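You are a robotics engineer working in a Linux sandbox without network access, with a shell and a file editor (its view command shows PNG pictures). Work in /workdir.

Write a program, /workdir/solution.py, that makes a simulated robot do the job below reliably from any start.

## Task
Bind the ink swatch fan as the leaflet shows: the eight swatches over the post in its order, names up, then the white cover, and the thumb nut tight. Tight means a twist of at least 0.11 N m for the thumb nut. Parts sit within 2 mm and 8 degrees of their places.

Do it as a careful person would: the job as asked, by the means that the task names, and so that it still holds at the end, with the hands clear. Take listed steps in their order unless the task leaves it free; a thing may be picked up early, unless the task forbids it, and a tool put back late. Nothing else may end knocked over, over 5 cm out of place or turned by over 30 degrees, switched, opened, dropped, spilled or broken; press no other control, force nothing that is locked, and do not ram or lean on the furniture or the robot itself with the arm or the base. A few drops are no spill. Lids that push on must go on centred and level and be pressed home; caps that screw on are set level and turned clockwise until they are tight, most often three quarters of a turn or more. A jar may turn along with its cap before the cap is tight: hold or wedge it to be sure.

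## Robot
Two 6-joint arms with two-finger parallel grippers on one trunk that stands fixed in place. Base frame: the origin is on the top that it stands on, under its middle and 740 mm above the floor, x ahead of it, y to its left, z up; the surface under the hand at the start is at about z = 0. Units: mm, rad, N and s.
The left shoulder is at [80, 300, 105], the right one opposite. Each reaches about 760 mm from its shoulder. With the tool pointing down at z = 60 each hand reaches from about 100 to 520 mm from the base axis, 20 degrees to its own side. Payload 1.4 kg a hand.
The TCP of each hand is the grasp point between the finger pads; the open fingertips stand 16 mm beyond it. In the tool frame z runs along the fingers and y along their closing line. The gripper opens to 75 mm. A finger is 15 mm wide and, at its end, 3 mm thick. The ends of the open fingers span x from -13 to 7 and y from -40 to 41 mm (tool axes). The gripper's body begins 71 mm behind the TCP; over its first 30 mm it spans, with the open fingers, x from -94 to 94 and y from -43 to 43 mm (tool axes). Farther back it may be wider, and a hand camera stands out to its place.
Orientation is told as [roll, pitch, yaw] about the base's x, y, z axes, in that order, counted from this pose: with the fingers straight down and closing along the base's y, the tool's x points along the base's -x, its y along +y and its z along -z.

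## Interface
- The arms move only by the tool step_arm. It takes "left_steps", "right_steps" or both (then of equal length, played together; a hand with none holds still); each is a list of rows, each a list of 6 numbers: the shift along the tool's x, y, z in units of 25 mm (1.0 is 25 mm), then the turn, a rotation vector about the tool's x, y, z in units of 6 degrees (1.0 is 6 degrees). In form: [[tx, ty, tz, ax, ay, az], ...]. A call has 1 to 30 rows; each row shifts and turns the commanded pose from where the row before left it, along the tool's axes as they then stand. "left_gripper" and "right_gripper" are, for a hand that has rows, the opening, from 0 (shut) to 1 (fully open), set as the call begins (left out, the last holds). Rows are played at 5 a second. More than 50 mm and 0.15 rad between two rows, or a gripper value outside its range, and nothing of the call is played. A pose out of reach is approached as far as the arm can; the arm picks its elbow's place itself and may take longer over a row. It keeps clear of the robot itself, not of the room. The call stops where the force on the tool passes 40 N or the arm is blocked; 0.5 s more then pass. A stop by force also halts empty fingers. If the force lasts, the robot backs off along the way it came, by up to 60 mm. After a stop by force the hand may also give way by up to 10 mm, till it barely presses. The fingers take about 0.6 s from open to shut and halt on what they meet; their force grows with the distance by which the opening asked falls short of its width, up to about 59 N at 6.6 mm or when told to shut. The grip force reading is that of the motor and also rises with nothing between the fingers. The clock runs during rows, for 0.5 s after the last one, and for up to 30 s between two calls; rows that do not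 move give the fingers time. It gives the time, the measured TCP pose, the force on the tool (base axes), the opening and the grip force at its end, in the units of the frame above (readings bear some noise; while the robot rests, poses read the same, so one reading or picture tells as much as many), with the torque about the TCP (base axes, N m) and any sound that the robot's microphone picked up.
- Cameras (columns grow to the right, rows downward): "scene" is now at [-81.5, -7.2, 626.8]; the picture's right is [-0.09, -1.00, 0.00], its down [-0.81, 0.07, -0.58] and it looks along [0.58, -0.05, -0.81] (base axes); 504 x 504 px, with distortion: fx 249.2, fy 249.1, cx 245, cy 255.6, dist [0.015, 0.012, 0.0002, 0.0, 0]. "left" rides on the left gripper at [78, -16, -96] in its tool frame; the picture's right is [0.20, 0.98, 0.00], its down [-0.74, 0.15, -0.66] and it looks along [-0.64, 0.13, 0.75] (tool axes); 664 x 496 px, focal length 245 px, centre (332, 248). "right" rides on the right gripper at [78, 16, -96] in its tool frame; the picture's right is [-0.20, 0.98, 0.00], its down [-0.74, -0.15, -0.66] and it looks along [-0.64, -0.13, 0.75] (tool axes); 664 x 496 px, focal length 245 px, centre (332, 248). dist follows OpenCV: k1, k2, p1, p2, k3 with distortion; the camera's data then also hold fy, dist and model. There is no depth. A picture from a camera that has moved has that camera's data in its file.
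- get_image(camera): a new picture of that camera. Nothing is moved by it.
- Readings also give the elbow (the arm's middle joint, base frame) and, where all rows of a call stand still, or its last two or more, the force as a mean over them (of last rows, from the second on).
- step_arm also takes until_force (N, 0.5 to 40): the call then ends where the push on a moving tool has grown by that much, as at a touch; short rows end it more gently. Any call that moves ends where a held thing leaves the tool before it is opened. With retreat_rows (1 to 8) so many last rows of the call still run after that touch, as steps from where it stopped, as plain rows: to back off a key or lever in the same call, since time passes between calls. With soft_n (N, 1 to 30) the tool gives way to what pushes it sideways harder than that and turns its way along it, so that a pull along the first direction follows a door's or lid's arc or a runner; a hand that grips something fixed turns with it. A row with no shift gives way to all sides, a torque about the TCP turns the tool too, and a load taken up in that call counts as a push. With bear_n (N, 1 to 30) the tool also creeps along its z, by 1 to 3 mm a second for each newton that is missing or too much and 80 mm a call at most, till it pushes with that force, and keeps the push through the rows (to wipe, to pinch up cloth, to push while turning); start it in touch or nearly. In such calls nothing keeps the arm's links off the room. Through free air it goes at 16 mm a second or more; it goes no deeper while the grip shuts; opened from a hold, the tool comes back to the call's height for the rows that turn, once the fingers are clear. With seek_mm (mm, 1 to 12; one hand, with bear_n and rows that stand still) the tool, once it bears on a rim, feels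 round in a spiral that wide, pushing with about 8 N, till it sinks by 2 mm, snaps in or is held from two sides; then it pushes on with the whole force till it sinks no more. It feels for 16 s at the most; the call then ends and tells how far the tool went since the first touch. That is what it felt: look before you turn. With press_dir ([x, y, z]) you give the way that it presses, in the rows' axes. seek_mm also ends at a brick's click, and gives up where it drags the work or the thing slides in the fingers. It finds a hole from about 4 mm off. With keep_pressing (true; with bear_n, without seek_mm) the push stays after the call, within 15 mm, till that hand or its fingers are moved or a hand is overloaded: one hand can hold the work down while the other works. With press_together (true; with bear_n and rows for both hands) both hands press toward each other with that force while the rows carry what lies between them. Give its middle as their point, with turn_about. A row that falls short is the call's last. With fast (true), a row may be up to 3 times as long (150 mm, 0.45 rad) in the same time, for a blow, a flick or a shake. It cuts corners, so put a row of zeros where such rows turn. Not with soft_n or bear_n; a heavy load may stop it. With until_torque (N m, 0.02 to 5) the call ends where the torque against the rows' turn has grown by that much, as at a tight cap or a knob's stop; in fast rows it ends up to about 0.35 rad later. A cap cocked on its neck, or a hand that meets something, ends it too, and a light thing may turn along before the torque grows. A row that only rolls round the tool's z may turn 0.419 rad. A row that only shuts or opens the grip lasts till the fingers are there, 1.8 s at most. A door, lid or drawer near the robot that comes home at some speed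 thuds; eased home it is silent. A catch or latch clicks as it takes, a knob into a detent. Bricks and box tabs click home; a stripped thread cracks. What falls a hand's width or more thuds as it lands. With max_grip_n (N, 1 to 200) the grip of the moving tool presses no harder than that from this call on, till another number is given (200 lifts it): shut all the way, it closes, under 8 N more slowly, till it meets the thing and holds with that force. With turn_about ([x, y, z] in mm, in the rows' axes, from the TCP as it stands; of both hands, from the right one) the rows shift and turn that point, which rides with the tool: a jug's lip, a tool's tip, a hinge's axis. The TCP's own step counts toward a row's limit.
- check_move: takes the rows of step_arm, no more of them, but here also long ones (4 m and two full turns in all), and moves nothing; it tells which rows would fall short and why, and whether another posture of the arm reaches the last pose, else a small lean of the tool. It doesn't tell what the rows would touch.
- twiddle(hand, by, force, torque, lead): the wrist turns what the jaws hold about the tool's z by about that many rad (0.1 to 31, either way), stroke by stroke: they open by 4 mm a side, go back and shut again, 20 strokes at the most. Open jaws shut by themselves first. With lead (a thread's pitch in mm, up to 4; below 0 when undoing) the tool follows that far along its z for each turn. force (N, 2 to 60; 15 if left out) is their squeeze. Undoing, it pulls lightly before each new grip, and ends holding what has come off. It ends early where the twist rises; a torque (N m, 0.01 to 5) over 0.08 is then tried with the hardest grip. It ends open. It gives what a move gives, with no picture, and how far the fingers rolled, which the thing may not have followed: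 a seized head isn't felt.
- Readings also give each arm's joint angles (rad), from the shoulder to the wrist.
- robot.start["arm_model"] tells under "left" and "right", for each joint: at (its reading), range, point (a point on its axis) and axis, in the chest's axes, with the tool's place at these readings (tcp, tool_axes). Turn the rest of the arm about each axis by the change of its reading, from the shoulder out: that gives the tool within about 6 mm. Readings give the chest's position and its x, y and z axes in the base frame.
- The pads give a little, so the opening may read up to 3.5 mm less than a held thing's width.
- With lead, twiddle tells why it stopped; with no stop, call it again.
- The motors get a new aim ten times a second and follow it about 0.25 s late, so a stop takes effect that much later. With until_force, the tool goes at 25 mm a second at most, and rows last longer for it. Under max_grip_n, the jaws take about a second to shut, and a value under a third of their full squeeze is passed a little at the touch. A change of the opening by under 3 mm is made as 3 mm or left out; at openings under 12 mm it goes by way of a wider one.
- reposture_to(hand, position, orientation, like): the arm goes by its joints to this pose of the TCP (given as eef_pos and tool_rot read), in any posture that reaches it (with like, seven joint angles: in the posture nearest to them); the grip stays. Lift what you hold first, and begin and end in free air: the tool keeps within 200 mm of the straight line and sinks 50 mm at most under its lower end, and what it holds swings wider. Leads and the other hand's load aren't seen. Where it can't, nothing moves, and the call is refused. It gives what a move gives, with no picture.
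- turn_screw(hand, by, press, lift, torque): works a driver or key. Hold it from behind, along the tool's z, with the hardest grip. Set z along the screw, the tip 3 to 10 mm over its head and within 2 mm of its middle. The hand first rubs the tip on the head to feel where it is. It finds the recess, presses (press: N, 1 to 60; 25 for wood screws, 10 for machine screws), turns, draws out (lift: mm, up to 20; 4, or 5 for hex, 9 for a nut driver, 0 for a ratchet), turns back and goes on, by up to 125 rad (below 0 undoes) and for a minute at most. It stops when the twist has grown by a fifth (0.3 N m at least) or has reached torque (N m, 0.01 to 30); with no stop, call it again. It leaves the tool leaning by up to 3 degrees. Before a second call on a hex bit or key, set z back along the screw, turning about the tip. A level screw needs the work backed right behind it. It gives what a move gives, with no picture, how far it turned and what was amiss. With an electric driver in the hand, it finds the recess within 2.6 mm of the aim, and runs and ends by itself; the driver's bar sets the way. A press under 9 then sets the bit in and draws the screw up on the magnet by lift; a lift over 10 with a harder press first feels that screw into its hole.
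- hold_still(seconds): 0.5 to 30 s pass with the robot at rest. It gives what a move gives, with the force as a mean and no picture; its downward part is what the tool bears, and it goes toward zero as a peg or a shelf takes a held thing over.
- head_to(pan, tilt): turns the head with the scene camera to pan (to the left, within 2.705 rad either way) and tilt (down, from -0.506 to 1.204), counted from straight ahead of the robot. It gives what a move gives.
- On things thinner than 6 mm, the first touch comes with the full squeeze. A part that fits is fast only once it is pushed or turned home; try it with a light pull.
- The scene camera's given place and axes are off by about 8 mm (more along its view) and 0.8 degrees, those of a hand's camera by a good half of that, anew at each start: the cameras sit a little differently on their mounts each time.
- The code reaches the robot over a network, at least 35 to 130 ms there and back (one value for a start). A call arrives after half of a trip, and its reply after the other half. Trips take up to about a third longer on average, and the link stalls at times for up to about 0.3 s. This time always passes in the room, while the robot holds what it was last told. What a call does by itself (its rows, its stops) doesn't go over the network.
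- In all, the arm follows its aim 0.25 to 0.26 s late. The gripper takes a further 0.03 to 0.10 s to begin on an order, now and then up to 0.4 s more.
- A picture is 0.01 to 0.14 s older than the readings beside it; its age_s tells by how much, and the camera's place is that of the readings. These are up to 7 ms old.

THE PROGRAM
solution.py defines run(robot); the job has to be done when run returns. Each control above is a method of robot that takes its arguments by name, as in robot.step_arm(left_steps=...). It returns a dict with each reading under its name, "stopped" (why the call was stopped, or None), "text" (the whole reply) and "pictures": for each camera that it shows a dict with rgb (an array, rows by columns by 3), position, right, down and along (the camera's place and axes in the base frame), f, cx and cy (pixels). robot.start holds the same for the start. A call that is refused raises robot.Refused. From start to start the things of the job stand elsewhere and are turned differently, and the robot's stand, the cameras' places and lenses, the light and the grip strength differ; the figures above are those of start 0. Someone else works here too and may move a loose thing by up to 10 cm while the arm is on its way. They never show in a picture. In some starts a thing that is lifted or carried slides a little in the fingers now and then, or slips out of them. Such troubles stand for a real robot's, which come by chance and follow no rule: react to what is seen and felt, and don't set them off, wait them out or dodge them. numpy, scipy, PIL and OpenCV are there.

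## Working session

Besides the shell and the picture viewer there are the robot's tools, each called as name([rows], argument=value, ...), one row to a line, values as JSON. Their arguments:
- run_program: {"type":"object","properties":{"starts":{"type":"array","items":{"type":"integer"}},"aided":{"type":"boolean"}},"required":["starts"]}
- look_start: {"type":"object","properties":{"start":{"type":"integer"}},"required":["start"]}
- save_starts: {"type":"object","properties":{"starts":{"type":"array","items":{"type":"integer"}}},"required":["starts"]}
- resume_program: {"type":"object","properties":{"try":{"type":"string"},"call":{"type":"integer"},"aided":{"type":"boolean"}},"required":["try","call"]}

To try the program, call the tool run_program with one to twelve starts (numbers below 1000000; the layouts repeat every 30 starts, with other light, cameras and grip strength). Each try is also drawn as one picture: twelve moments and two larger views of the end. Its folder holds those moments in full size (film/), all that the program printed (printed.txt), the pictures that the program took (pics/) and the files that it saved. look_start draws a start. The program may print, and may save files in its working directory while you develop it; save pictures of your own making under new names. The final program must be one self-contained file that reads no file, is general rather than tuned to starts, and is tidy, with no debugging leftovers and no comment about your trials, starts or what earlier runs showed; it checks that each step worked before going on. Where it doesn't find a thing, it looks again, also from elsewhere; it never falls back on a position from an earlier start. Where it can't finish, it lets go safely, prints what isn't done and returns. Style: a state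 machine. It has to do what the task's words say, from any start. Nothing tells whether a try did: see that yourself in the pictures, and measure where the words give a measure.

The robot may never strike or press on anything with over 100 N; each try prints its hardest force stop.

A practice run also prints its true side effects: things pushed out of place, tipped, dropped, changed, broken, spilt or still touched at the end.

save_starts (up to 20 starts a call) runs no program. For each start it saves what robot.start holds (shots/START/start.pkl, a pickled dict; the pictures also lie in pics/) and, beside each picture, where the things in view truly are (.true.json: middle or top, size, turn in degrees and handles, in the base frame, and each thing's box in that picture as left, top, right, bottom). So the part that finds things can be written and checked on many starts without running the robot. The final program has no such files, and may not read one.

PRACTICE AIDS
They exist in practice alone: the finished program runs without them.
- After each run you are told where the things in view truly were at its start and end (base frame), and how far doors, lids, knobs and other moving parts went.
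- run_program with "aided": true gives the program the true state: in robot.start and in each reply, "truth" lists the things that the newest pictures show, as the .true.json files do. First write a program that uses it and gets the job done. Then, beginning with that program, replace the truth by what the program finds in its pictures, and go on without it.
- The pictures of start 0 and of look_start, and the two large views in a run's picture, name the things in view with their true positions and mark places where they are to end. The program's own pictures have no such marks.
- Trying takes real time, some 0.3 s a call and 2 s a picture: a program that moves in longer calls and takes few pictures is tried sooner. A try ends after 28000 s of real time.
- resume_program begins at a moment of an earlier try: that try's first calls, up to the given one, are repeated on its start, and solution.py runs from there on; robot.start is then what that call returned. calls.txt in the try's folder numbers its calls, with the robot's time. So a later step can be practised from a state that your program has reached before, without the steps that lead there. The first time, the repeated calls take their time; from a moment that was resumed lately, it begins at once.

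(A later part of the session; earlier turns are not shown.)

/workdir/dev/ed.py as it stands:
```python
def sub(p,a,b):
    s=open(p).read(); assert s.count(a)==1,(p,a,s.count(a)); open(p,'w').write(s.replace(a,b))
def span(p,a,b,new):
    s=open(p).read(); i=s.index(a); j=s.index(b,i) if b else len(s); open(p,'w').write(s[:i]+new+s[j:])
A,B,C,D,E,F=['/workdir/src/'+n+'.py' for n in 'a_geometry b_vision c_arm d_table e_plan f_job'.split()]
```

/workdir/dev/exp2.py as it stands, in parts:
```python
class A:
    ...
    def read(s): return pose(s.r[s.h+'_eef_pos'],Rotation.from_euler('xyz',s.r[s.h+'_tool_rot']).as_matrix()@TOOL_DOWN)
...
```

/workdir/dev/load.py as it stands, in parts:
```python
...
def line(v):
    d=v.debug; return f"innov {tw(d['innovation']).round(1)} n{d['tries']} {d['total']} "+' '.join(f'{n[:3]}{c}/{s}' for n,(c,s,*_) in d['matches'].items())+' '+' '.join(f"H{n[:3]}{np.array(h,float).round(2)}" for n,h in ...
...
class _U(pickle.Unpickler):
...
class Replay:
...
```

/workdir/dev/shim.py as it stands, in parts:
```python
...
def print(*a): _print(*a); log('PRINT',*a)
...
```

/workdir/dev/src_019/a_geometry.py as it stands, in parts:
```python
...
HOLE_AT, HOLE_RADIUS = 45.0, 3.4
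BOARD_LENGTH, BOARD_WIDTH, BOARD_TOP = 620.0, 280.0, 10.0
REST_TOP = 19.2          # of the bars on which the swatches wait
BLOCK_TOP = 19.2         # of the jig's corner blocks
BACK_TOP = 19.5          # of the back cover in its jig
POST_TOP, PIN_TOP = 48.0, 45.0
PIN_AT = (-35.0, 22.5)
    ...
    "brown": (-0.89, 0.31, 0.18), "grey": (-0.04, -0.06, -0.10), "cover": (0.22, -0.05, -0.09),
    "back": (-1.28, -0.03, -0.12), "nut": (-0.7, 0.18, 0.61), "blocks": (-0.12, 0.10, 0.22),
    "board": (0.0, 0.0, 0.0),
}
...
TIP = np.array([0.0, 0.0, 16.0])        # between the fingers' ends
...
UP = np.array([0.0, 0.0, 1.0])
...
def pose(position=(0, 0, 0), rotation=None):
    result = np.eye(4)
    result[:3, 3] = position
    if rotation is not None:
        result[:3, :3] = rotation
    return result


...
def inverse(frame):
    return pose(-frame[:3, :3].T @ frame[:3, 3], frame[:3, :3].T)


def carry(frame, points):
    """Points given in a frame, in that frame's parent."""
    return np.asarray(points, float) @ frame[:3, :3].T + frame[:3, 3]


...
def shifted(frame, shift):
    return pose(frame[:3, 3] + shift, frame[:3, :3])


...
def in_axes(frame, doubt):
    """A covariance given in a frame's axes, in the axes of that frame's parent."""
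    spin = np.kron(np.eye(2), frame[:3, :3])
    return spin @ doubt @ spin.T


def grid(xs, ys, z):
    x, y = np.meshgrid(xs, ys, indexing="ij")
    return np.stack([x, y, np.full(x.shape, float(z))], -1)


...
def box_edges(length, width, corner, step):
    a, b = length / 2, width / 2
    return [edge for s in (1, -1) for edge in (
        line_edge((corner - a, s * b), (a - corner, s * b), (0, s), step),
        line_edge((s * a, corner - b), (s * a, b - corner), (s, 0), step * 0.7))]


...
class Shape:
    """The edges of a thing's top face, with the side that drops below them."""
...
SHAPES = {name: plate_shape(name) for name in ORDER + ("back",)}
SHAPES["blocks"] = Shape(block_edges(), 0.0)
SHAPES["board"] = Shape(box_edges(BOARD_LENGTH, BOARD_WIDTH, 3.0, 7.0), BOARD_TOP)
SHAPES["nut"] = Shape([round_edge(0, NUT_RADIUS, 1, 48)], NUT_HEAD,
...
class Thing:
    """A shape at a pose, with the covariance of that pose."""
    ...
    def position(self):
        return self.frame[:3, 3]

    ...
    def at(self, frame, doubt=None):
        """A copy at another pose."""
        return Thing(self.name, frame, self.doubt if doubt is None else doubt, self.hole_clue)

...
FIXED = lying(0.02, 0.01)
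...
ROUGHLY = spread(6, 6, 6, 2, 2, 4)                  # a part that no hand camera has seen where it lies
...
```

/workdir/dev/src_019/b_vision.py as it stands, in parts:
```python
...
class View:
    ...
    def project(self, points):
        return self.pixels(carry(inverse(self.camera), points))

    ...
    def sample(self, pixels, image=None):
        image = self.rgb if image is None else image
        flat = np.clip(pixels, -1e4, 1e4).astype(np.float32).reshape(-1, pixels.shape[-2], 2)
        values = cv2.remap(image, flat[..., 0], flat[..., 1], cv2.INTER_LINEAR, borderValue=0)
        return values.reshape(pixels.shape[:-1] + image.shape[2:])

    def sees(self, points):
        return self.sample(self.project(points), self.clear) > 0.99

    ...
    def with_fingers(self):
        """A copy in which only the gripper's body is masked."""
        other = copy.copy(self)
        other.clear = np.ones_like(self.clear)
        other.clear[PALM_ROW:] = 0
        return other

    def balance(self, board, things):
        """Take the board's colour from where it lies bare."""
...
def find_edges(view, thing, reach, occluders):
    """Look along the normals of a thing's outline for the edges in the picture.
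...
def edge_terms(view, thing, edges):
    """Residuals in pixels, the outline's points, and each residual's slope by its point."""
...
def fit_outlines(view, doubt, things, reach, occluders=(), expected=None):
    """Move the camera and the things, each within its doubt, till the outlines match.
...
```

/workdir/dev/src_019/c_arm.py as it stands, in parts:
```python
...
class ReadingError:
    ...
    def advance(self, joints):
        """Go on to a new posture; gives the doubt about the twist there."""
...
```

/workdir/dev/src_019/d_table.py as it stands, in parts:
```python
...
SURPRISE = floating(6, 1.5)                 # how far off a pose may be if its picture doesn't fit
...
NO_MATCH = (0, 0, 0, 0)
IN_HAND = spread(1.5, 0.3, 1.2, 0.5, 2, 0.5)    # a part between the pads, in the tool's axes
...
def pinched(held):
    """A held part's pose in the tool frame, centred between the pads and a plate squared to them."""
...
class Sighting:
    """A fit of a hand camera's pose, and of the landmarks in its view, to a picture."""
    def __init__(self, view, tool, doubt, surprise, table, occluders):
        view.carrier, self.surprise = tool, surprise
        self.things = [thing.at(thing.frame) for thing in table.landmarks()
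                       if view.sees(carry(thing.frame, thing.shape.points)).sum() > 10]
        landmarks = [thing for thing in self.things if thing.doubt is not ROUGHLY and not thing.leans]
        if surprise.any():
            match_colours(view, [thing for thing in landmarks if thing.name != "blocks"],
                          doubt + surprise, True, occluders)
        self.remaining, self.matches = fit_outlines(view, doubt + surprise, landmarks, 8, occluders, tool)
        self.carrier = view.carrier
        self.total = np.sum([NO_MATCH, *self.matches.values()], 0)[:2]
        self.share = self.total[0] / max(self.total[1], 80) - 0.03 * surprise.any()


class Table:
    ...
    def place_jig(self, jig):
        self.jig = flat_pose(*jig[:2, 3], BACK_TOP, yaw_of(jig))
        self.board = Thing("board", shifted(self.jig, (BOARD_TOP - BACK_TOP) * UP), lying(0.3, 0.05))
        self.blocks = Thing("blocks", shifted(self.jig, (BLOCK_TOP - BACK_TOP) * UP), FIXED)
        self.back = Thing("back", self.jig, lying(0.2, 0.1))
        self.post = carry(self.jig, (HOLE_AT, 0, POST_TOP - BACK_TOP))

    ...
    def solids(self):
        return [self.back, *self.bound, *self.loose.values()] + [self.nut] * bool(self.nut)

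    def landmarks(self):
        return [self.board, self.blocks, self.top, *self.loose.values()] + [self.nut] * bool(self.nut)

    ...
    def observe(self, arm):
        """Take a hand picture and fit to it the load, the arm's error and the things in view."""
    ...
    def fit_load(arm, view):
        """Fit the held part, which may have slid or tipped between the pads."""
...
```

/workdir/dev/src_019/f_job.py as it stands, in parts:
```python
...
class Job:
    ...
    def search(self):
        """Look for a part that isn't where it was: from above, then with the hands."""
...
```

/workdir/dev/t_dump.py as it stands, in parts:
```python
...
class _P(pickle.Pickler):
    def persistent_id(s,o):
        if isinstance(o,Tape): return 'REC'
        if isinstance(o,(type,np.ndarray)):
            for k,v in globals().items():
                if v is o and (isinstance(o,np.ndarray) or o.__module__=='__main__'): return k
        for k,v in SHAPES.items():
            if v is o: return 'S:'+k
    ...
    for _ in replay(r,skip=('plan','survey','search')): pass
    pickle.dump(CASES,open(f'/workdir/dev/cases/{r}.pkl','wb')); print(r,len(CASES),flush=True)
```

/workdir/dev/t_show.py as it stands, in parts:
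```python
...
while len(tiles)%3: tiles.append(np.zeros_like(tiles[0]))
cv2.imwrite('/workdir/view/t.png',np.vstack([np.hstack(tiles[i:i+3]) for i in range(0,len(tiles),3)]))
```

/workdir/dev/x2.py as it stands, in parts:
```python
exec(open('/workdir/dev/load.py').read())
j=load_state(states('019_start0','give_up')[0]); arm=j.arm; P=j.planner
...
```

```bash
cd /workdir && cat > dev/t_multi.py <<'EOF'
exec(open('/workdir/dev/load.py').read())
import io
def cases(r):
    for n,state,b in pickle.load(open(f'/workdir/dev/cases/{r}.pkl','rb')):
        table,arm=_U(io.BytesIO(b)).load(); arm.robot=Replay(r,n); yield n,state,table,arm
def rank(m): return (m[0]+2*m[2])/max(m[1]+2*m[3],80)
if __name__=='__main__':
  for r in sys.argv[1].split(','):
    for n,state,table,arm in cases(r):
        view=arm.view(); doubt=arm.error.advance(arm.joints); view.carrier=arm.tool
        view.balance(table.board,table.solids()+arm.loads)
        if arm.held and not arm.held.leans:
            close,tool=view.with_fingers(),view.carrier; res=[]
            for along,reach in((0,5),(-2.5,2),(2.5,2)):
                load=arm.held.at(tool@pinched(arm.held)@pose((along,0,0)),in_axes(tool,IN_HAND)); close.carrier=tool
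                m=fit_outlines(close,FIXED,[load],reach)[1][load.name]
                e=find_edges(close,load,1.5,()); rs=edge_terms(close,load,e)[0]; bore=((np.abs(rs)<0.7)&~load.shape.rim[e[0][e[3]]]).sum()
                res.append((m[0],bore,carry(inverse(tool)@load.frame,(HOLE_AT*(load.name!='nut'),0,0))))
            b=max(res,key=lambda x:x[0]+x[1]); d=b[2]-res[0][2]
            print('L',r[9:],n,state,load.name,[(int(x[0]),int(x[1])) for x in res],d.round(1),'BIG' if np.linalg.norm(d)>0.8 else '')
            table.fit_load(arm,view)
        occ=table.solids()+arm.loads; tool=arm.tool; fits=[]
        for s in (0*SURPRISE,SURPRISE):
            f=Sighting(view,tool,doubt,s,table,occ); fits.append((np.sum([NO_MATCH,*f.matches.values()],0),f.carrier,f.share))
        old=fits[0] if fits[0][2]>0.8 else max(fits,key=lambda f:f[2])
        for d in (-5,5):
            view.carrier=shifted(fits[0][1],d*table.jig[:3,0])
            th=[t.at(t.frame) for t in f.things if t.doubt is not ROUGHLY and not t.leans]
            th=[{x.name:x for x in table.landmarks()}[t.name].at({x.name:x for x in table.landmarks()}[t.name].frame) for t in th]
            _,m=fit_outlines(view,doubt+SURPRISE,th,3,occ,tool); fits.append((np.sum([NO_MATCH,*m.values()],0),view.carrier,0))
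        b=max(fits,key=lambda f:rank(f[0])); d=carry(b[1],TIP)-carry(old[1],TIP)
        print('C',r[9:],n,state,round(rank(old[0]),2),[round(float(rank(f[0])),2) for f in fits],d.round(1),'BIG' if np.linalg.norm(d)>1.2 else '',flush=True)
EOF
(python3 dev/t_multi.py 019_start0,019_start7,019_start9,019_start15,019_start10,019_start11 > dev/o1.txt 2>&1 &
python3 dev/t_multi.py 019_start12,019_start13,019_start14,019_start16,019_start17,019_start19 > dev/o2.txt 2>&1; wait); cat dev/o1.txt dev/o2.txt > dev/o3.txt; grep -c '^L' dev/o3.txt; grep -c '^C' dev/o3.txt; grep '^L.*BIG' dev/o3.txt | tr -s ' ' | head -40;  grep '^C.*BIG' dev/o3.txt | tr -s ' ' | head -70
```

```text
636
1432
L 0 283 pick cover [(74, 1), (88, 13), (60, 6)] [-2.5 -0.1 0.3] BIG
L 0 285 thread cover [(86, 3), (98, 14), (73, 2)] [-2.6 -0.1 0.3] BIG
L 0 293 thread cover [(82, 5), (88, 12), (73, 3)] [-2.9 -0.1 0.6] BIG
L 0 296 thread cover [(82, 2), (95, 12), (73, 3)] [-2.9 -0.1 0.5] BIG
L 0 299 thread cover [(78, 3), (90, 12), (75, 4)] [-2.9 -0.1 0.6] BIG
L 0 303 thread cover [(82, 3), (92, 12), (76, 3)] [-2.9 -0.1 0.6] BIG
L 0 307 thread cover [(78, 2), (91, 12), (73, 3)] [-3. -0.1 0.7] BIG
L 0 310 thread cover [(82, 2), (95, 13), (80, 5)] [-2.9 -0.1 0.6] BIG
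L 0 314 thread cover [(80, 3), (92, 12), (73, 4)] [-2.9 -0.1 0.6] BIG
L 0 319 thread cover [(81, 2), (91, 12), (76, 5)] [-2.9 -0.1 0.6] BIG
L 0 324 thread cover [(79, 2), (86, 12), (72, 3)] [-2.9 -0.1 0.6] BIG
L 0 327 thread cover [(83, 2), (94, 12), (75, 3)] [-2.9 -0.1 0.5] BIG
L 0 330 thread cover [(80, 3), (89, 12), (72, 3)] [-2.9 -0.1 0.6] BIG
L 0 333 thread cover [(86, 2), (97, 12), (80, 5)] [-2.9 -0.1 0.6] BIG
L 0 338 thread cover [(81, 3), (92, 12), (74, 3)] [-2.9 -0.1 0.6] BIG
L 7 150 thread blue [(89, 4), (85, 10), (75, 3)] [-1.3 0.1 0. ] BIG
L 7 152 lower blue [(81, 2), (68, 5), (84, 2)] [ 0.9 -0.1 0.2] BIG
L 7 198 pick brown [(91, 6), (96, 6), (89, 6)] [-2.3 -0. 0.7] BIG
L 7 201 thread brown [(95, 6), (105, 12), (81, 2)] [-2.4 -0.1 0.9] BIG
L 7 204 thread brown [(86, 2), (96, 10), (75, 2)] [-2.6 -0.1 1. ] BIG
L 7 206 lower brown [(89, 1), (94, 4), (79, 2)] [-2.6 -0.1 1. ] BIG
L 7 271 lay_out nut [(57, 14), (39, 12), (58, 14)] [-0.8 -0.1 0.9] BIG
L 9 23 thread red [(79, 5), (66, 2), (80, 5)] [ 1.3 -0.1 -0.6] BIG
L 9 140 thread green [(89, 3), (84, 9), (74, 3)] [-1.9 -0.1 -0.4] BIG
L 15 201 lower purple [(92, 2), (87, 7), (92, 4)] [1. 0. 0.1] BIG
L 15 218 thread brown [(99, 3), (104, 12), (86, 3)] [-1.6 -0.1 0.1] BIG
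L 15 221 thread brown [(91, 1), (101, 10), (80, 4)] [-1.6 -0.2 0.1] BIG
L 10 168 lower blue [(86, 1), (78, 5), (88, 1)] [ 1. -0. -0.] BIG
L 10 201 lower purple [(81, 6), (82, 4), (89, 4)] [ 1.9 -0. 0.7] BIG
L 10 235 lower brown [(81, 1), (67, 6), (83, 3)] [ 1.6 -0. 0.3] BIG
L 10 248 pick grey [(101, 13), (97, 13), (103, 13)] [-1.6 -0.1 1.5] BIG
L 10 250 lay_out grey [(103, 13), (99, 13), (106, 14)] [-1.7 -0.1 1.6] BIG
L 11 40 pick orange [(91, 10), (74, 6), (91, 11)] [-1. -0.2 0.8] BIG
L 11 202 lower purple [(93, 3), (70, 6), (97, 3)] [1.6 0.1 0.3] BIG
L 11 270 lower grey [(91, 7), (92, 11), (92, 4)] [-1.1 0.1 0. ] BIG
L 12 60 thread orange [(84, 2), (80, 7), (74, 2)] [-2.2 -0.1 -0.3] BIG
L 12 164 lower blue [(86, 2), (79, 7), (87, 5)] [ 0.9 -0. 0. ] BIG
L 12 197 thread purple [(82, 1), (80, 6), (72, 3)] [-1.9 -0. -0.4] BIG
L 13 21 pick red [(99, 5), (87, 1), (101, 6)] [1.1 0. 0.1] BIG
L 13 42 pick orange [(93, 12), (99, 11), (96, 12)] [ 1.9 0.2 -1.7] BIG
C 0 171 confirm 0.67 [0.67, 0.63, 0.66, 0.71] [ 0. 5.3 -0. ] BIG
C 0 182 lay_out 0.87 [0.87, 0.89, 0.76, 0.58] [-0.1 3. 1.3] BIG
C 0 206 confirm 0.75 [0.75, 0.72, 0.73, 0.75] [-0.3 5.2 -0. ] BIG
C 0 209 pick 0.85 [0.85, 0.95, 0.37, 0.93] [-0.5 3.9 1. ] BIG
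C 0 211 pick 0.85 [0.85, 0.95, 0.42, 0.7] [-0.8 3.8 1. ] BIG
C 0 215 pick 0.89 [0.89, 0.91, 0.39, 0.68] [-0.8 3.8 1.3] BIG
C 0 217 lay_out 0.78 [0.78, 0.92, 0.91, 0.46] [ 0. -4.6 0. ] BIG
C 0 221 lay_out 0.79 [0.79, 0.93, 0.93, 0.49] [-0. -4.5 -0.1] BIG
C 0 275 confirm 0.72 [0.72, 0.66, 0.73, 0.64] [ 0. -4.3 0. ] BIG
C 0 283 pick 0.99 [0.99, 0.98, 0.4, 0.99] [ 2.9 2.8 -2.1] BIG
C 7 100 lower 0.89 [0.89, 0.89, 0.91, 0.86] [ 0. -3.4 -0. ] BIG
C 7 190 confirm 0.66 [0.66, 0.68, 0.47, 0.74] [-0.5 5. 0.1] BIG
C 7 209 confirm 0.69 [0.69, 0.68, 0.67, 0.77] [-0.4 5.2 -0.1] BIG
C 15 64 lower 0.91 [0.91, 0.91, 0.9, 0.91] [ 0. 4.9 -0. ] BIG
C 15 221 thread 0.94 [0.94, 0.94, 0.95, 0.85] [-0. -5.7 0. ] BIG
C 15 237 lay_out 0.92 [0.93, 0.73, 0.76, 0.95] [0.3 4.6 0.5] BIG
C 15 310 thread 0.78 [0.78, 0.78, 0.84, 0.76] [-0.1 -4.3 0.4] BIG
C 10 67 lower 0.88 [0.88, 0.88, 0.89, 0.72] [ 0.2 -3.6 0. ] BIG
C 10 100 thread 0.89 [0.89, 0.91, 0.95, 0.81] [-0.1 -3. -0. ] BIG
C 10 238 confirm 0.67 [0.67, 0.68, 0.58, 0.72] [-0.2 4.9 0. ] BIG
C 10 273 confirm 0.71 [0.71, 0.62, 0.45, 0.72] [-0.2 4.9 0. ] BIG
C 10 288 lower 0.88 [0.88, 0.89, 0.91, 0.87] [ 0.4 -3.3 0.1] BIG
C 11 15 pick 0.94 [0.94, 0.96, 0.75, 0.51] [ 1.3 -1. -0.1] BIG
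C 11 42 lay_out 0.8 [0.8, 0.94, 0.7, 0.56] [ 0.2 -7.9 0.7] BIG
C 11 46 lay_out 0.79 [0.79, 0.92, 0.92, 0.66] [ 0.1 -5.3 0.6] BIG
C 11 82 lower 0.87 [0.87, 0.87, 0.82, 0.94] [-0.1 4.9 -0. ] BIG
C 11 88 pick 0.88 [0.88, 0.97, 0.41, 0.67] [-1. 2.2 1.4] BIG
C 11 90 pick 0.96 [0.96, 0.98, 0.4, 0.53] [-1.3 2.5 1.5] BIG
C 11 94 pick 0.92 [0.92, 0.95, 0.36, 0.53] [-1.2 2.9 1.9] BIG
C 11 96 lay_out 0.8 [0.8, 0.92, 0.92, 0.48] [-0. -4.7 -0. ] BIG
C 11 168 lower 0.89 [0.89, 0.89, 0.53, 0.91] [-0.1 4.9 -0. ] BIG
C 11 216 lay_out 0.78 [0.78, 0.87, 0.87, 0.48] [ 0. -4.7 0.1] BIG
C 11 239 confirm 0.71 [0.71, 0.67, 0.46, 0.71] [-0.2 4.9 -0.1] BIG
C 11 275 pick 0.87 [0.87, 0.98, 0.75, 0.46] [-1.2 -2.8 2. ] BIG
C 11 281 pick 0.79 [0.79, 0.98, 0.72, 0.32] [-1.4 -3. 2.1] BIG
C 12 76 lay_out 0.87 [0.87, 0.93, 0.55, 0.93] [ 0.1 5.1 -0. ] BIG
C 12 80 lay_out 0.86 [0.86, 0.93, 0.59, 0.93] [0. 5.2 0.7] BIG
C 12 91 pick 0.88 [0.88, 0.91, 0.58, 0.56] [ 0.7 0.3 -1. ] BIG
C 12 103 pick 0.88 [0.88, 0.95, 0.47, 0.41] [-0.3 1.2 -0.6] BIG
C 12 164 lower 0.88 [0.88, 0.89, 0.7, 0.79] [-0. -3.2 0. ] BIG
C 12 213 lay_out 0.81 [0.81, 0.82, 0.66, 0.85] [0.1 4.5 0.1] BIG
C 12 217 lay_out 0.85 [0.85, 0.88, 0.63, 0.88] [0.1 4.7 0.2] BIG
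C 12 249 lay_out 0.85 [0.85, 0.97, 0.41, 0.28] [ 1.1 -1.8 4.5] BIG
C 12 303 lay_out 0.88 [0.88, 0.9, 0.66, 0.79] [-0.9 -0.3 1. ] BIG
C 13 242 confirm 0.68 [0.68, 0.68, 0.57, 0.7] [-0.3 5. -0.1] BIG
C 13 277 thread 0.94 [0.94, 0.94, 0.94, 0.92] [ 0. -4.4 -0. ] BIG
C 13 316 confirm 0.67 [0.67, 0.67, 0.69, 0.71] [-0. 5. 0.] BIG
C 14 33 pick 0.86 [0.86, 0.97, 0.6, 0.51] [-0.2 -1.5 0.6] BIG
C 14 98 lower 0.9 [0.9, 0.9, 0.8, 0.91] [0.1 4.9 0. ] BIG
C 14 101 confirm 0.72 [0.72, 0.73, 0.62, 0.73] [-0.3 5. 0.1] BIG
C 14 204 confirm 0.72 [0.72, 0.72, 0.58, 0.73] [-0.3 5. 0. ] BIG
C 14 222 lower 0.82 [0.82, 0.82, 0.6, 0.83] [-0.2 5.1 -0.1] BIG
C 14 262 confirm 0.72 [0.72, 0.61, 0.58, 0.72] [-0.2 4.9 -0.1] BIG
C 16 199 thread 0.86 [0.86, 0.89, 0.94, 0.83] [-0. -6.5 -0. ] BIG
C 16 201 lower 0.8 [0.8, 0.8, 0.92, 0.83] [-0.1 -6.7 -0. ] BIG
C 16 256 confirm 0.72 [0.72, 0.72, 0.72, 0.68] [ 0.1 -3.2 -0. ] BIG
C 17 46 lay_out 0.87 [0.87, 0.87, 0.61, 0.86] [ 0. 4.7 -0.2] BIG
C 17 93 lay_out 0.87 [0.87, 0.94, 0.51, 0.93] [ 0. 4.9 -0. ] BIG
C 17 97 lay_out 0.88 [0.88, 0.96, 0.57, 0.96] [0. 5. 0.8] BIG
C 17 174 confirm 0.72 [0.72, 0.72, 0.7, 0.74] [-0.5 5. -0. ] BIG
C 17 207 confirm 0.71 [0.71, 0.72, 0.69, 0.76] [0. 5. 0.1] BIG
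C 17 233 thread 0.86 [0.86, 0.86, 0.87, 0.74] [-0.1 -3.9 -0. ] BIG
C 17 240 lower 0.88 [0.88, 0.89, 0.84, 0.94] [-0.2 5. -0. ] BIG
C 17 243 confirm 0.65 [0.65, 0.66, 0.58, 0.71] [-0.2 4.9 -0.1] BIG
C 17 260 lay_out 0.9 [0.9, 0.93, 0.72, 0.92] [-0. 4.7 -0.2] BIG
C 17 288 pick 0.91 [0.91, 0.99, 0.9, 0.49] [-1.6 -2.7 1.9] BIG
C 17 290 pick 0.95 [0.95, 0.97, 0.53, 0.48] [-1.9 -2.6 1.8] BIG
C 17 292 pick 0.96 [0.96, 0.98, 0.52, 0.45] [-2. -2.6 1.8] BIG
C 17 307 lower 0.93 [0.93, 0.95, 0.87, 0.94] [-0.2 5.1 -0. ] BIG
C 17 310 confirm 0.71 [0.71, 0.68, 0.73, 0.69] [-0.3 -3.8 -0. ] BIG
```

```bash
cd /workdir && cat > dev/x3.py <<'EOF'
exec(open('/workdir/dev/t_multi.py').read().split("if __name__")[0])
tiles=[]
for r in ('019_start10','019_start13'):
  for n,state,table,arm in cases(r):
    if len(table.bound)<7 or state not in('pick',): continue
    v=table.observe(arm)
    if v.debug['total'][0]<0.9*v.debug['total'][1] or v.debug['total'][1]<200: continue
    for name,rest in table.rests.items():
        if name in table.loose: continue
        d=np.linalg.norm(rest.position-v.eye)
        pts=carry(rest.frame,grid(np.arange(-55,55,0.2),np.arange(-22,22,0.2),REST_TOP-rest.position[2]))
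        if d<185 and v.sees(pts[::20,::20].reshape(-1,3)).mean()>0.9:
            im=v.sample(v.project(pts)).transpose(1,0,2).clip(0,255).astype(np.uint8)[...,::-1].copy()
            for x in range(-50,51,10): cv2.line(im,(int((x+55)*5),0),(int((x+55)*5),12),(0,0,255),1)
            for y in range(-20,21,10): cv2.line(im,(0,int((y+22)*5)),(12,int((y+22)*5)),(0,0,255),1)
            for s in(1,-1): cv2.rectangle(im,(int((s*35-4+55)*5),int((22-12)*5)),(int((s*35+4+55)*5),int((22+12)*5)),(255,255,0),1)
            cv2.putText(im,f'{n} {name} {d:.0f} {(inverse(table.jig)@rest.frame)[:2,3].round(1)}',(20,30),0,0.5,(0,0,255)); tiles.append(im)
tiles=tiles[::max(len(tiles)//12,1)][:12]; print(len(tiles))
while len(tiles)%3: tiles.append(0*tiles[0])
cv2.imwrite('view/t.png',np.vstack([np.hstack(tiles[i:i+3]) for i in range(0,len(tiles),3)]))
EOF
python3 dev/x3.py
```

```text
6
```

View /workdir/view/t.png

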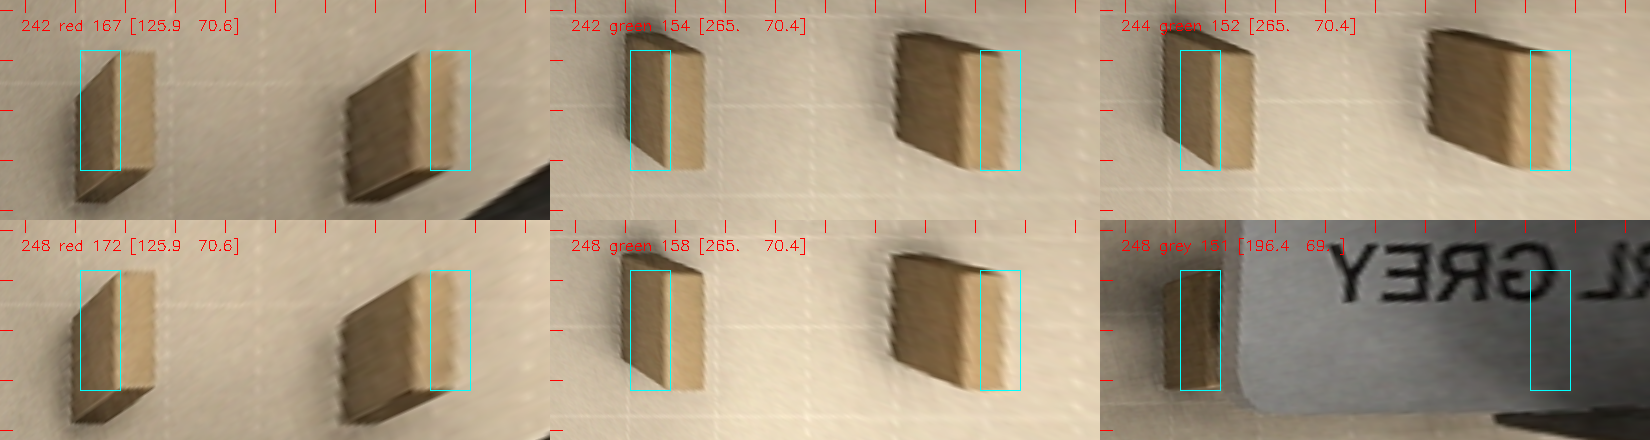

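```bash
cd /workdir && python3 - <<'EOF'
exec(open('dev/ed.py').read())
sub(A,'''REST_TOP = 19.2          # of the bars on which the swatches wait
BLOCK_TOP = 19.2         # of the jig's corner blocks
BACK_TOP = 19.5          # of the back cover in its jig
''','''REST_TOP = 19.2          # of the jig's corner blocks, and of the bars on which the plates wait
BACK_TOP = 19.5          # of the back cover in its jig
BAR_SIZE = np.array([24.0, 8.0])
BARS = np.array([(x, side * y) for side, xs in ((1, (-125, 125, 195, 265)), (-1, (-195, -125, 125, 195, 265)))
                 for x in xs for y in (38.0, 98.0)])        # their middles, counted from the jig
''')
sub(A,'''"blocks": (-0.12, 0.10, 0.22),
    "board"''','''"blocks": (-0.12, 0.10, 0.22),
    "bars": (-0.12, 0.10, 0.22), "board"''')
sub(A,'''SHAPES["board"] =''','''SHAPES["bars"] = Shape([(points + middle, normals) for middle in BARS
                        for points, normals in box_edges(*BAR_SIZE, 1.5, 3.4)], REST_TOP - BOARD_TOP)
SHAPES["board"] =''')
sub(D,'''        self.blocks = Thing("blocks", shifted(self.jig, (BLOCK_TOP - BACK_TOP) * UP), FIXED)
''','''        self.fixtures = [Thing(name, shifted(self.jig, (REST_TOP - BACK_TOP) * UP), FIXED)
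                         for name in ("blocks", "bars")]
''')
sub(D,"[self.board, self.blocks, self.top,","[self.board, *self.fixtures, self.top,")
sub(D,'''if thing.name != "blocks"],''','''if thing.doubt is not FIXED],''')
EOF
cat > dev/x4.py <<'EOF'
exec(open('/workdir/dev/t_multi.py').read().split("if __name__")[0])
side=float(sys.argv[2]); SHAPES['bars'].side=side
for r in sys.argv[1].split(','):
    for n,state,table,arm in cases(r):
        if n%3 and not(r.endswith('17') and 320<n<335): continue
        table.place_jig(table.jig)
        view=arm.view(); doubt=arm.error.advance(arm.joints); view.carrier=arm.tool
        view.balance(table.board,table.solids()+arm.loads)
        if arm.held: table.fit_load(arm,view)
        occ=table.solids()+arm.loads; tool=arm.tool; fits=[]
        for s in (0*SURPRISE,SURPRISE):
            f=Sighting(view,tool,doubt,s,table,occ); fits.append((np.sum([NO_MATCH,*f.matches.values()],0),f.carrier,f.matches.get('bars',NO_MATCH)))
        for d in (-5,5):
            view.carrier=shifted(fits[0][1],d*table.jig[:3,0])
            names=[t.name for t in f.things if t.doubt is not ROUGHLY and not t.leans]
            th=[x.at(x.frame) for x in table.landmarks() if x.name in names]
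            _,m=fit_outlines(view,doubt+SURPRISE,th,3,occ,tool); fits.append((np.sum([NO_MATCH,*m.values()],0),view.carrier,m.get('bars',NO_MATCH)))
        sh=[round(float(f[0][0]/max(f[0][1],80)),2) for f in fits]; b=fits[int(np.argmax(sh))]
        ds=[np.linalg.norm(carry(f[1],TIP)-carry(b[1],TIP)) for f in fits]
        gap=max(sh)-max([0]+[s for s,d in zip(sh,ds) if d>2])
        print('C',r[9:],n,state,sh,'bars',[int(f[2][0]) for f in fits],int(b[2][1]),(carry(b[1],TIP)-carry(fits[0][1],TIP)).round(1),'BIG' if ds[0]>1.2 else '','gap',round(gap,2),flush=True)
EOF
R=019_start0,019_start11,019_start16,019_start17,019_start12
(python3 dev/x4.py $R 0 > dev/o1.txt 2>&1 & python3 dev/x4.py $R 9.2 > dev/o2.txt 2>&1; wait); for f in dev/o1.txt dev/o2.txt; do python3 - $f <<'EOF'
import sys,re,numpy as np
L=[l for l in open(sys.argv[1]) if l.startswith('C')]
print(len(L),'gap pct',np.percentile([float(l.split()[-1]) for l in L],[5,10,25,50]))
b=np.array([(lambda m:(max(map(int,m.group(1).split(','))),int(m.group(2))))(re.search(r'bars \[([^\]]*)\] (\d+)',l)) for l in L]); print('bars hit share',b[:,0].sum()/b[:,1].sum(),'in view',np.percentile(b[:,1],[10,50,90]))
print(''.join(l for l in L if 'BIG' in l or ' 17 32' in l))
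EOF
done
```

```text
215 gap pct [0.05 0.06 0.11 0.2 ]
bars hit share 0.7944047344554608 in view [  0.   52.  116.2]
C 0 6 calibrate [0.49, 0.86, 0.25, 0.35] bars [12, 3, 2, 5] 13 [-5.3  6.9  3.2] BIG gap 0.37
C 0 27 locate [0.31, 0.82, 0.28, 0.31] bars [5, 6, 4, 6] 25 [ 10.8 -16.6  -3.1] BIG gap 0.51
C 0 87 pick [0.33, 0.96, 0.19, 0.6] bars [0, 0, 0, 0] 0 [-1.8  7.5  4.3] BIG gap 0.36
C 0 147 lay_out [0.76, 0.97, 0.97, 0.64] bars [0, 0, 0, 0] 0 [ 0.8 -6.4  1.4] BIG gap 0.21
C 11 6 calibrate [0.42, 0.96, 0.3, 0.28] bars [0, 0, 0, 0] 0 [-5.1 -3.   2.5] BIG gap 0.54
C 11 15 pick [0.94, 0.97, 0.71, 0.51] bars [0, 0, 0, 0] 0 [ 1.3 -1.  -0.1] BIG gap 0.26
C 11 42 lay_out [0.74, 0.91, 0.78, 0.54] bars [4, 22, 13, 7] 25 [ 0.2 -8.   0.7] BIG gap 0.13
C 11 90 pick [0.95, 0.97, 0.31, 0.47] bars [0, 0, 0, 0] 0 [-1.3  2.5  1.5] BIG gap 0.02
C 11 96 lay_out [0.84, 0.91, 0.92, 0.65] bars [0, 0, 0, 0] 0 [-0.  -4.7 -0. ] BIG gap 0.08
C 11 216 lay_out [0.83, 0.88, 0.88, 0.62] bars [0, 0, 0, 0] 0 [ 0.  -4.7  0.1] BIG gap 0.05
C 16 6 calibrate [0.69, 0.97, 0.58, 0.64] bars [0, 0, 0, 0] 0 [3.5 0.3 2. ] BIG gap 0.28
C 17 6 calibrate [0.41, 0.96, 0.36, 0.37] bars [0, 0, 0, 0] 0 [ 3.6 -4.8 -3.8] BIG gap 0.55
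C 17 57 locate [0.71, 0.91, 0.62, 0.91] bars [45, 62, 49, 62] 71 [ 0.3  4.1 -1.4] BIG gap 0.2
C 17 93 lay_out [0.83, 0.92, 0.64, 0.92] bars [0, 0, 0, 0] 0 [ 0.   4.9 -0. ] BIG gap 0.09
C 17 153 lay_out [0.82, 0.88, 0.65, 0.92] bars [24, 25, 22, 41] 48 [ 0.   4.6 -0.2] BIG gap 0.04
C 17 264 lay_out [0.8, 0.91, 0.73, 0.92] bars [110, 131, 89, 132] 150 [-0.1  4.9 -0.4] BIG gap 0.12
C 17 288 pick [0.72, 0.93, 0.74, 0.47] bars [38, 92, 58, 45] 109 [-1.1 -2.8  1.7] BIG gap 0.21
C 17 321 thread [0.83, 0.91, 0.68, 0.63] bars [152, 164, 106, 111] 199 [ 0.1  0.2 -0.3]  gap 0.23
C 17 325 thread [0.89, 0.91, 0.7, 0.61] bars [141, 149, 96, 85] 178 [ 0.   0.2 -0. ]  gap 0.21
C 17 329 thread [0.85, 0.9, 0.67, 0.62] bars [143, 145, 86, 88] 179 [-0.   0.5 -0. ]  gap 0.23
C 17 351 thread [0.8, 0.91, 0.68, 0.63] bars [129, 146, 95, 91] 178 [ 0.   1.2 -0.3] BIG gap 0.23
C 17 378 lay_out [0.72, 0.91, 0.7, 0.9] bars [20, 41, 22, 41] 48 [-0.   5.2 -0.3] BIG gap 0.19
C 12 6 calibrate [0.4, 0.96, 0.34, 0.36] bars [0, 0, 0, 0] 0 [-2.3 -3.8 -0.9] BIG gap 0.56
C 12 42 lay_out [0.68, 0.86, 0.6, 0.8] bars [28, 26, 21, 26] 45 [-1.2  4.2  1.1] BIG gap 0.18
C 12 87 pick [0.89, 0.92, 0.36, 0.54] bars [58, 70, 36, 37] 80 [ 1.2 -0.1 -0.9] BIG gap 0.38
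C 12 144 lay_out [0.45, 0.9, 0.43, 0.56] bars [0, 0, 0, 0] 0 [-7.1  4.6 -2.3] BIG gap 0.34
C 12 213 lay_out [0.78, 0.89, 0.7, 0.89] bars [21, 31, 17, 31] 35 [0.1 4.5 0. ] BIG gap 0.11
C 12 240 pick [0.53, 0.9, 0.37, 0.36] bars [32, 69, 20, 46] 85 [-1.6  1.9 -4. ] BIG gap 0.37
C 12 249 lay_out [0.85, 0.96, 0.4, 0.33] bars [0, 0, 0, 0] 0 [ 1.1 -1.8  4.5] BIG gap 0.11
C 12 303 lay_out [0.72, 0.85, 0.57, 0.87] bars [86, 115, 61, 113] 136 [-0.7  3.8  1.2] BIG gap 0.15

215 gap pct [0.047 0.06  0.1   0.18 ]
bars hit share 0.7141426590663996 in view [  0.   52.  116.2]
C 0 6 calibrate [0.49, 0.86, 0.36, 0.36] bars [12, 4, 9, 5] 13 [-5.5  7.1  3.4] BIG gap 0.37
C 0 27 locate [0.31, 0.83, 0.27, 0.3] bars [6, 8, 4, 6] 25 [ 10.8 -16.6  -3.3] BIG gap 0.52
C 0 87 pick [0.33, 0.96, 0.19, 0.6] bars [0, 0, 0, 0] 0 [-1.8  7.5  4.3] BIG gap 0.36
C 0 147 lay_out [0.76, 0.97, 0.97, 0.64] bars [0, 0, 0, 0] 0 [ 0.8 -6.4  1.4] BIG gap 0.21
C 11 6 calibrate [0.42, 0.96, 0.3, 0.28] bars [0, 0, 0, 0] 0 [-5.1 -3.   2.5] BIG gap 0.54
C 11 15 pick [0.94, 0.97, 0.71, 0.51] bars [0, 0, 0, 0] 0 [ 1.3 -1.  -0.1] BIG gap 0.26
C 11 42 lay_out [0.78, 0.91, 0.79, 0.57] bars [14, 21, 17, 15] 25 [ 0.1 -8.   0.7] BIG gap 0.12
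C 11 90 pick [0.95, 0.97, 0.31, 0.47] bars [0, 0, 0, 0] 0 [-1.3  2.5  1.5] BIG gap 0.02
C 11 96 lay_out [0.84, 0.91, 0.92, 0.65] bars [0, 0, 0, 0] 0 [-0.  -4.7 -0. ] BIG gap 0.08
C 11 216 lay_out [0.83, 0.88, 0.88, 0.62] bars [0, 0, 0, 0] 0 [ 0.  -4.7  0.1] BIG gap 0.05
C 16 6 calibrate [0.69, 0.97, 0.58, 0.64] bars [0, 0, 0, 0] 0 [3.5 0.3 2. ] BIG gap 0.28
C 17 6 calibrate [0.41, 0.96, 0.36, 0.37] bars [0, 0, 0, 0] 0 [ 3.6 -4.8 -3.8] BIG gap 0.55
C 17 57 locate [0.71, 0.91, 0.63, 0.91] bars [46, 61, 52, 61] 71 [ 0.3  4.1 -1.5] BIG gap 0.2
C 17 93 lay_out [0.83, 0.92, 0.64, 0.92] bars [0, 0, 0, 0] 0 [ 0.   4.9 -0. ] BIG gap 0.09
C 17 153 lay_out [0.82, 0.88, 0.64, 0.92] bars [25, 24, 24, 41] 48 [-0.   4.5 -0.2] BIG gap 0.04
C 17 264 lay_out [0.79, 0.91, 0.72, 0.9] bars [107, 128, 84, 128] 150 [-0.1  4.9 -0.5] BIG gap 0.12
C 17 288 pick [0.73, 0.91, 0.73, 0.48] bars [42, 85, 53, 45] 109 [-1.2 -2.7  2. ] BIG gap 0.18
C 17 321 thread [0.82, 0.86, 0.6, 0.68] bars [148, 150, 102, 104] 199 [ 0.1  0.5 -0.5]  gap 0.18
C 17 325 thread [0.83, 0.88, 0.69, 0.68] bars [135, 140, 93, 88] 178 [ 0.   0.4 -0.1]  gap 0.19
C 17 329 thread [0.81, 0.86, 0.66, 0.71] bars [129, 136, 90, 95] 179 [ 0.1  1.3 -0.5] BIG gap 0.15
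C 17 351 thread [0.81, 0.89, 0.58, 0.69] bars [133, 140, 74, 86] 178 [ 0.   1.3 -0.3] BIG gap 0.2
C 17 378 lay_out [0.72, 0.9, 0.67, 0.9] bars [20, 35, 20, 37] 45 [-0.1  5.3 -0.6] BIG gap 0.18
C 12 6 calibrate [0.4, 0.96, 0.34, 0.36] bars [0, 0, 0, 0] 0 [-2.3 -3.8 -0.9] BIG gap 0.56
C 12 42 lay_out [0.69, 0.87, 0.63, 0.81] bars [29, 28, 25, 29] 45 [-1.2  4.2  1.1] BIG gap 0.18
C 12 144 lay_out [0.45, 0.9, 0.43, 0.56] bars [0, 0, 0, 0] 0 [-7.1  4.6 -2.3] BIG gap 0.34
C 12 213 lay_out [0.79, 0.89, 0.7, 0.89] bars [23, 30, 18, 30] 34 [0.1 4.5 0. ] BIG gap 0.1
C 12 240 pick [0.54, 0.89, 0.36, 0.34] bars [32, 63, 18, 41] 85 [-1.6  1.9 -3.9] BIG gap 0.35
C 12 249 lay_out [0.85, 0.96, 0.4, 0.33] bars [0, 0, 0, 0] 0 [ 1.1 -1.8  4.5] BIG gap 0.11
C 12 303 lay_out [0.71, 0.81, 0.55, 0.86] bars [80, 104, 52, 110] 137 [-0.7  3.9  1.2] BIG gap 0.15
```

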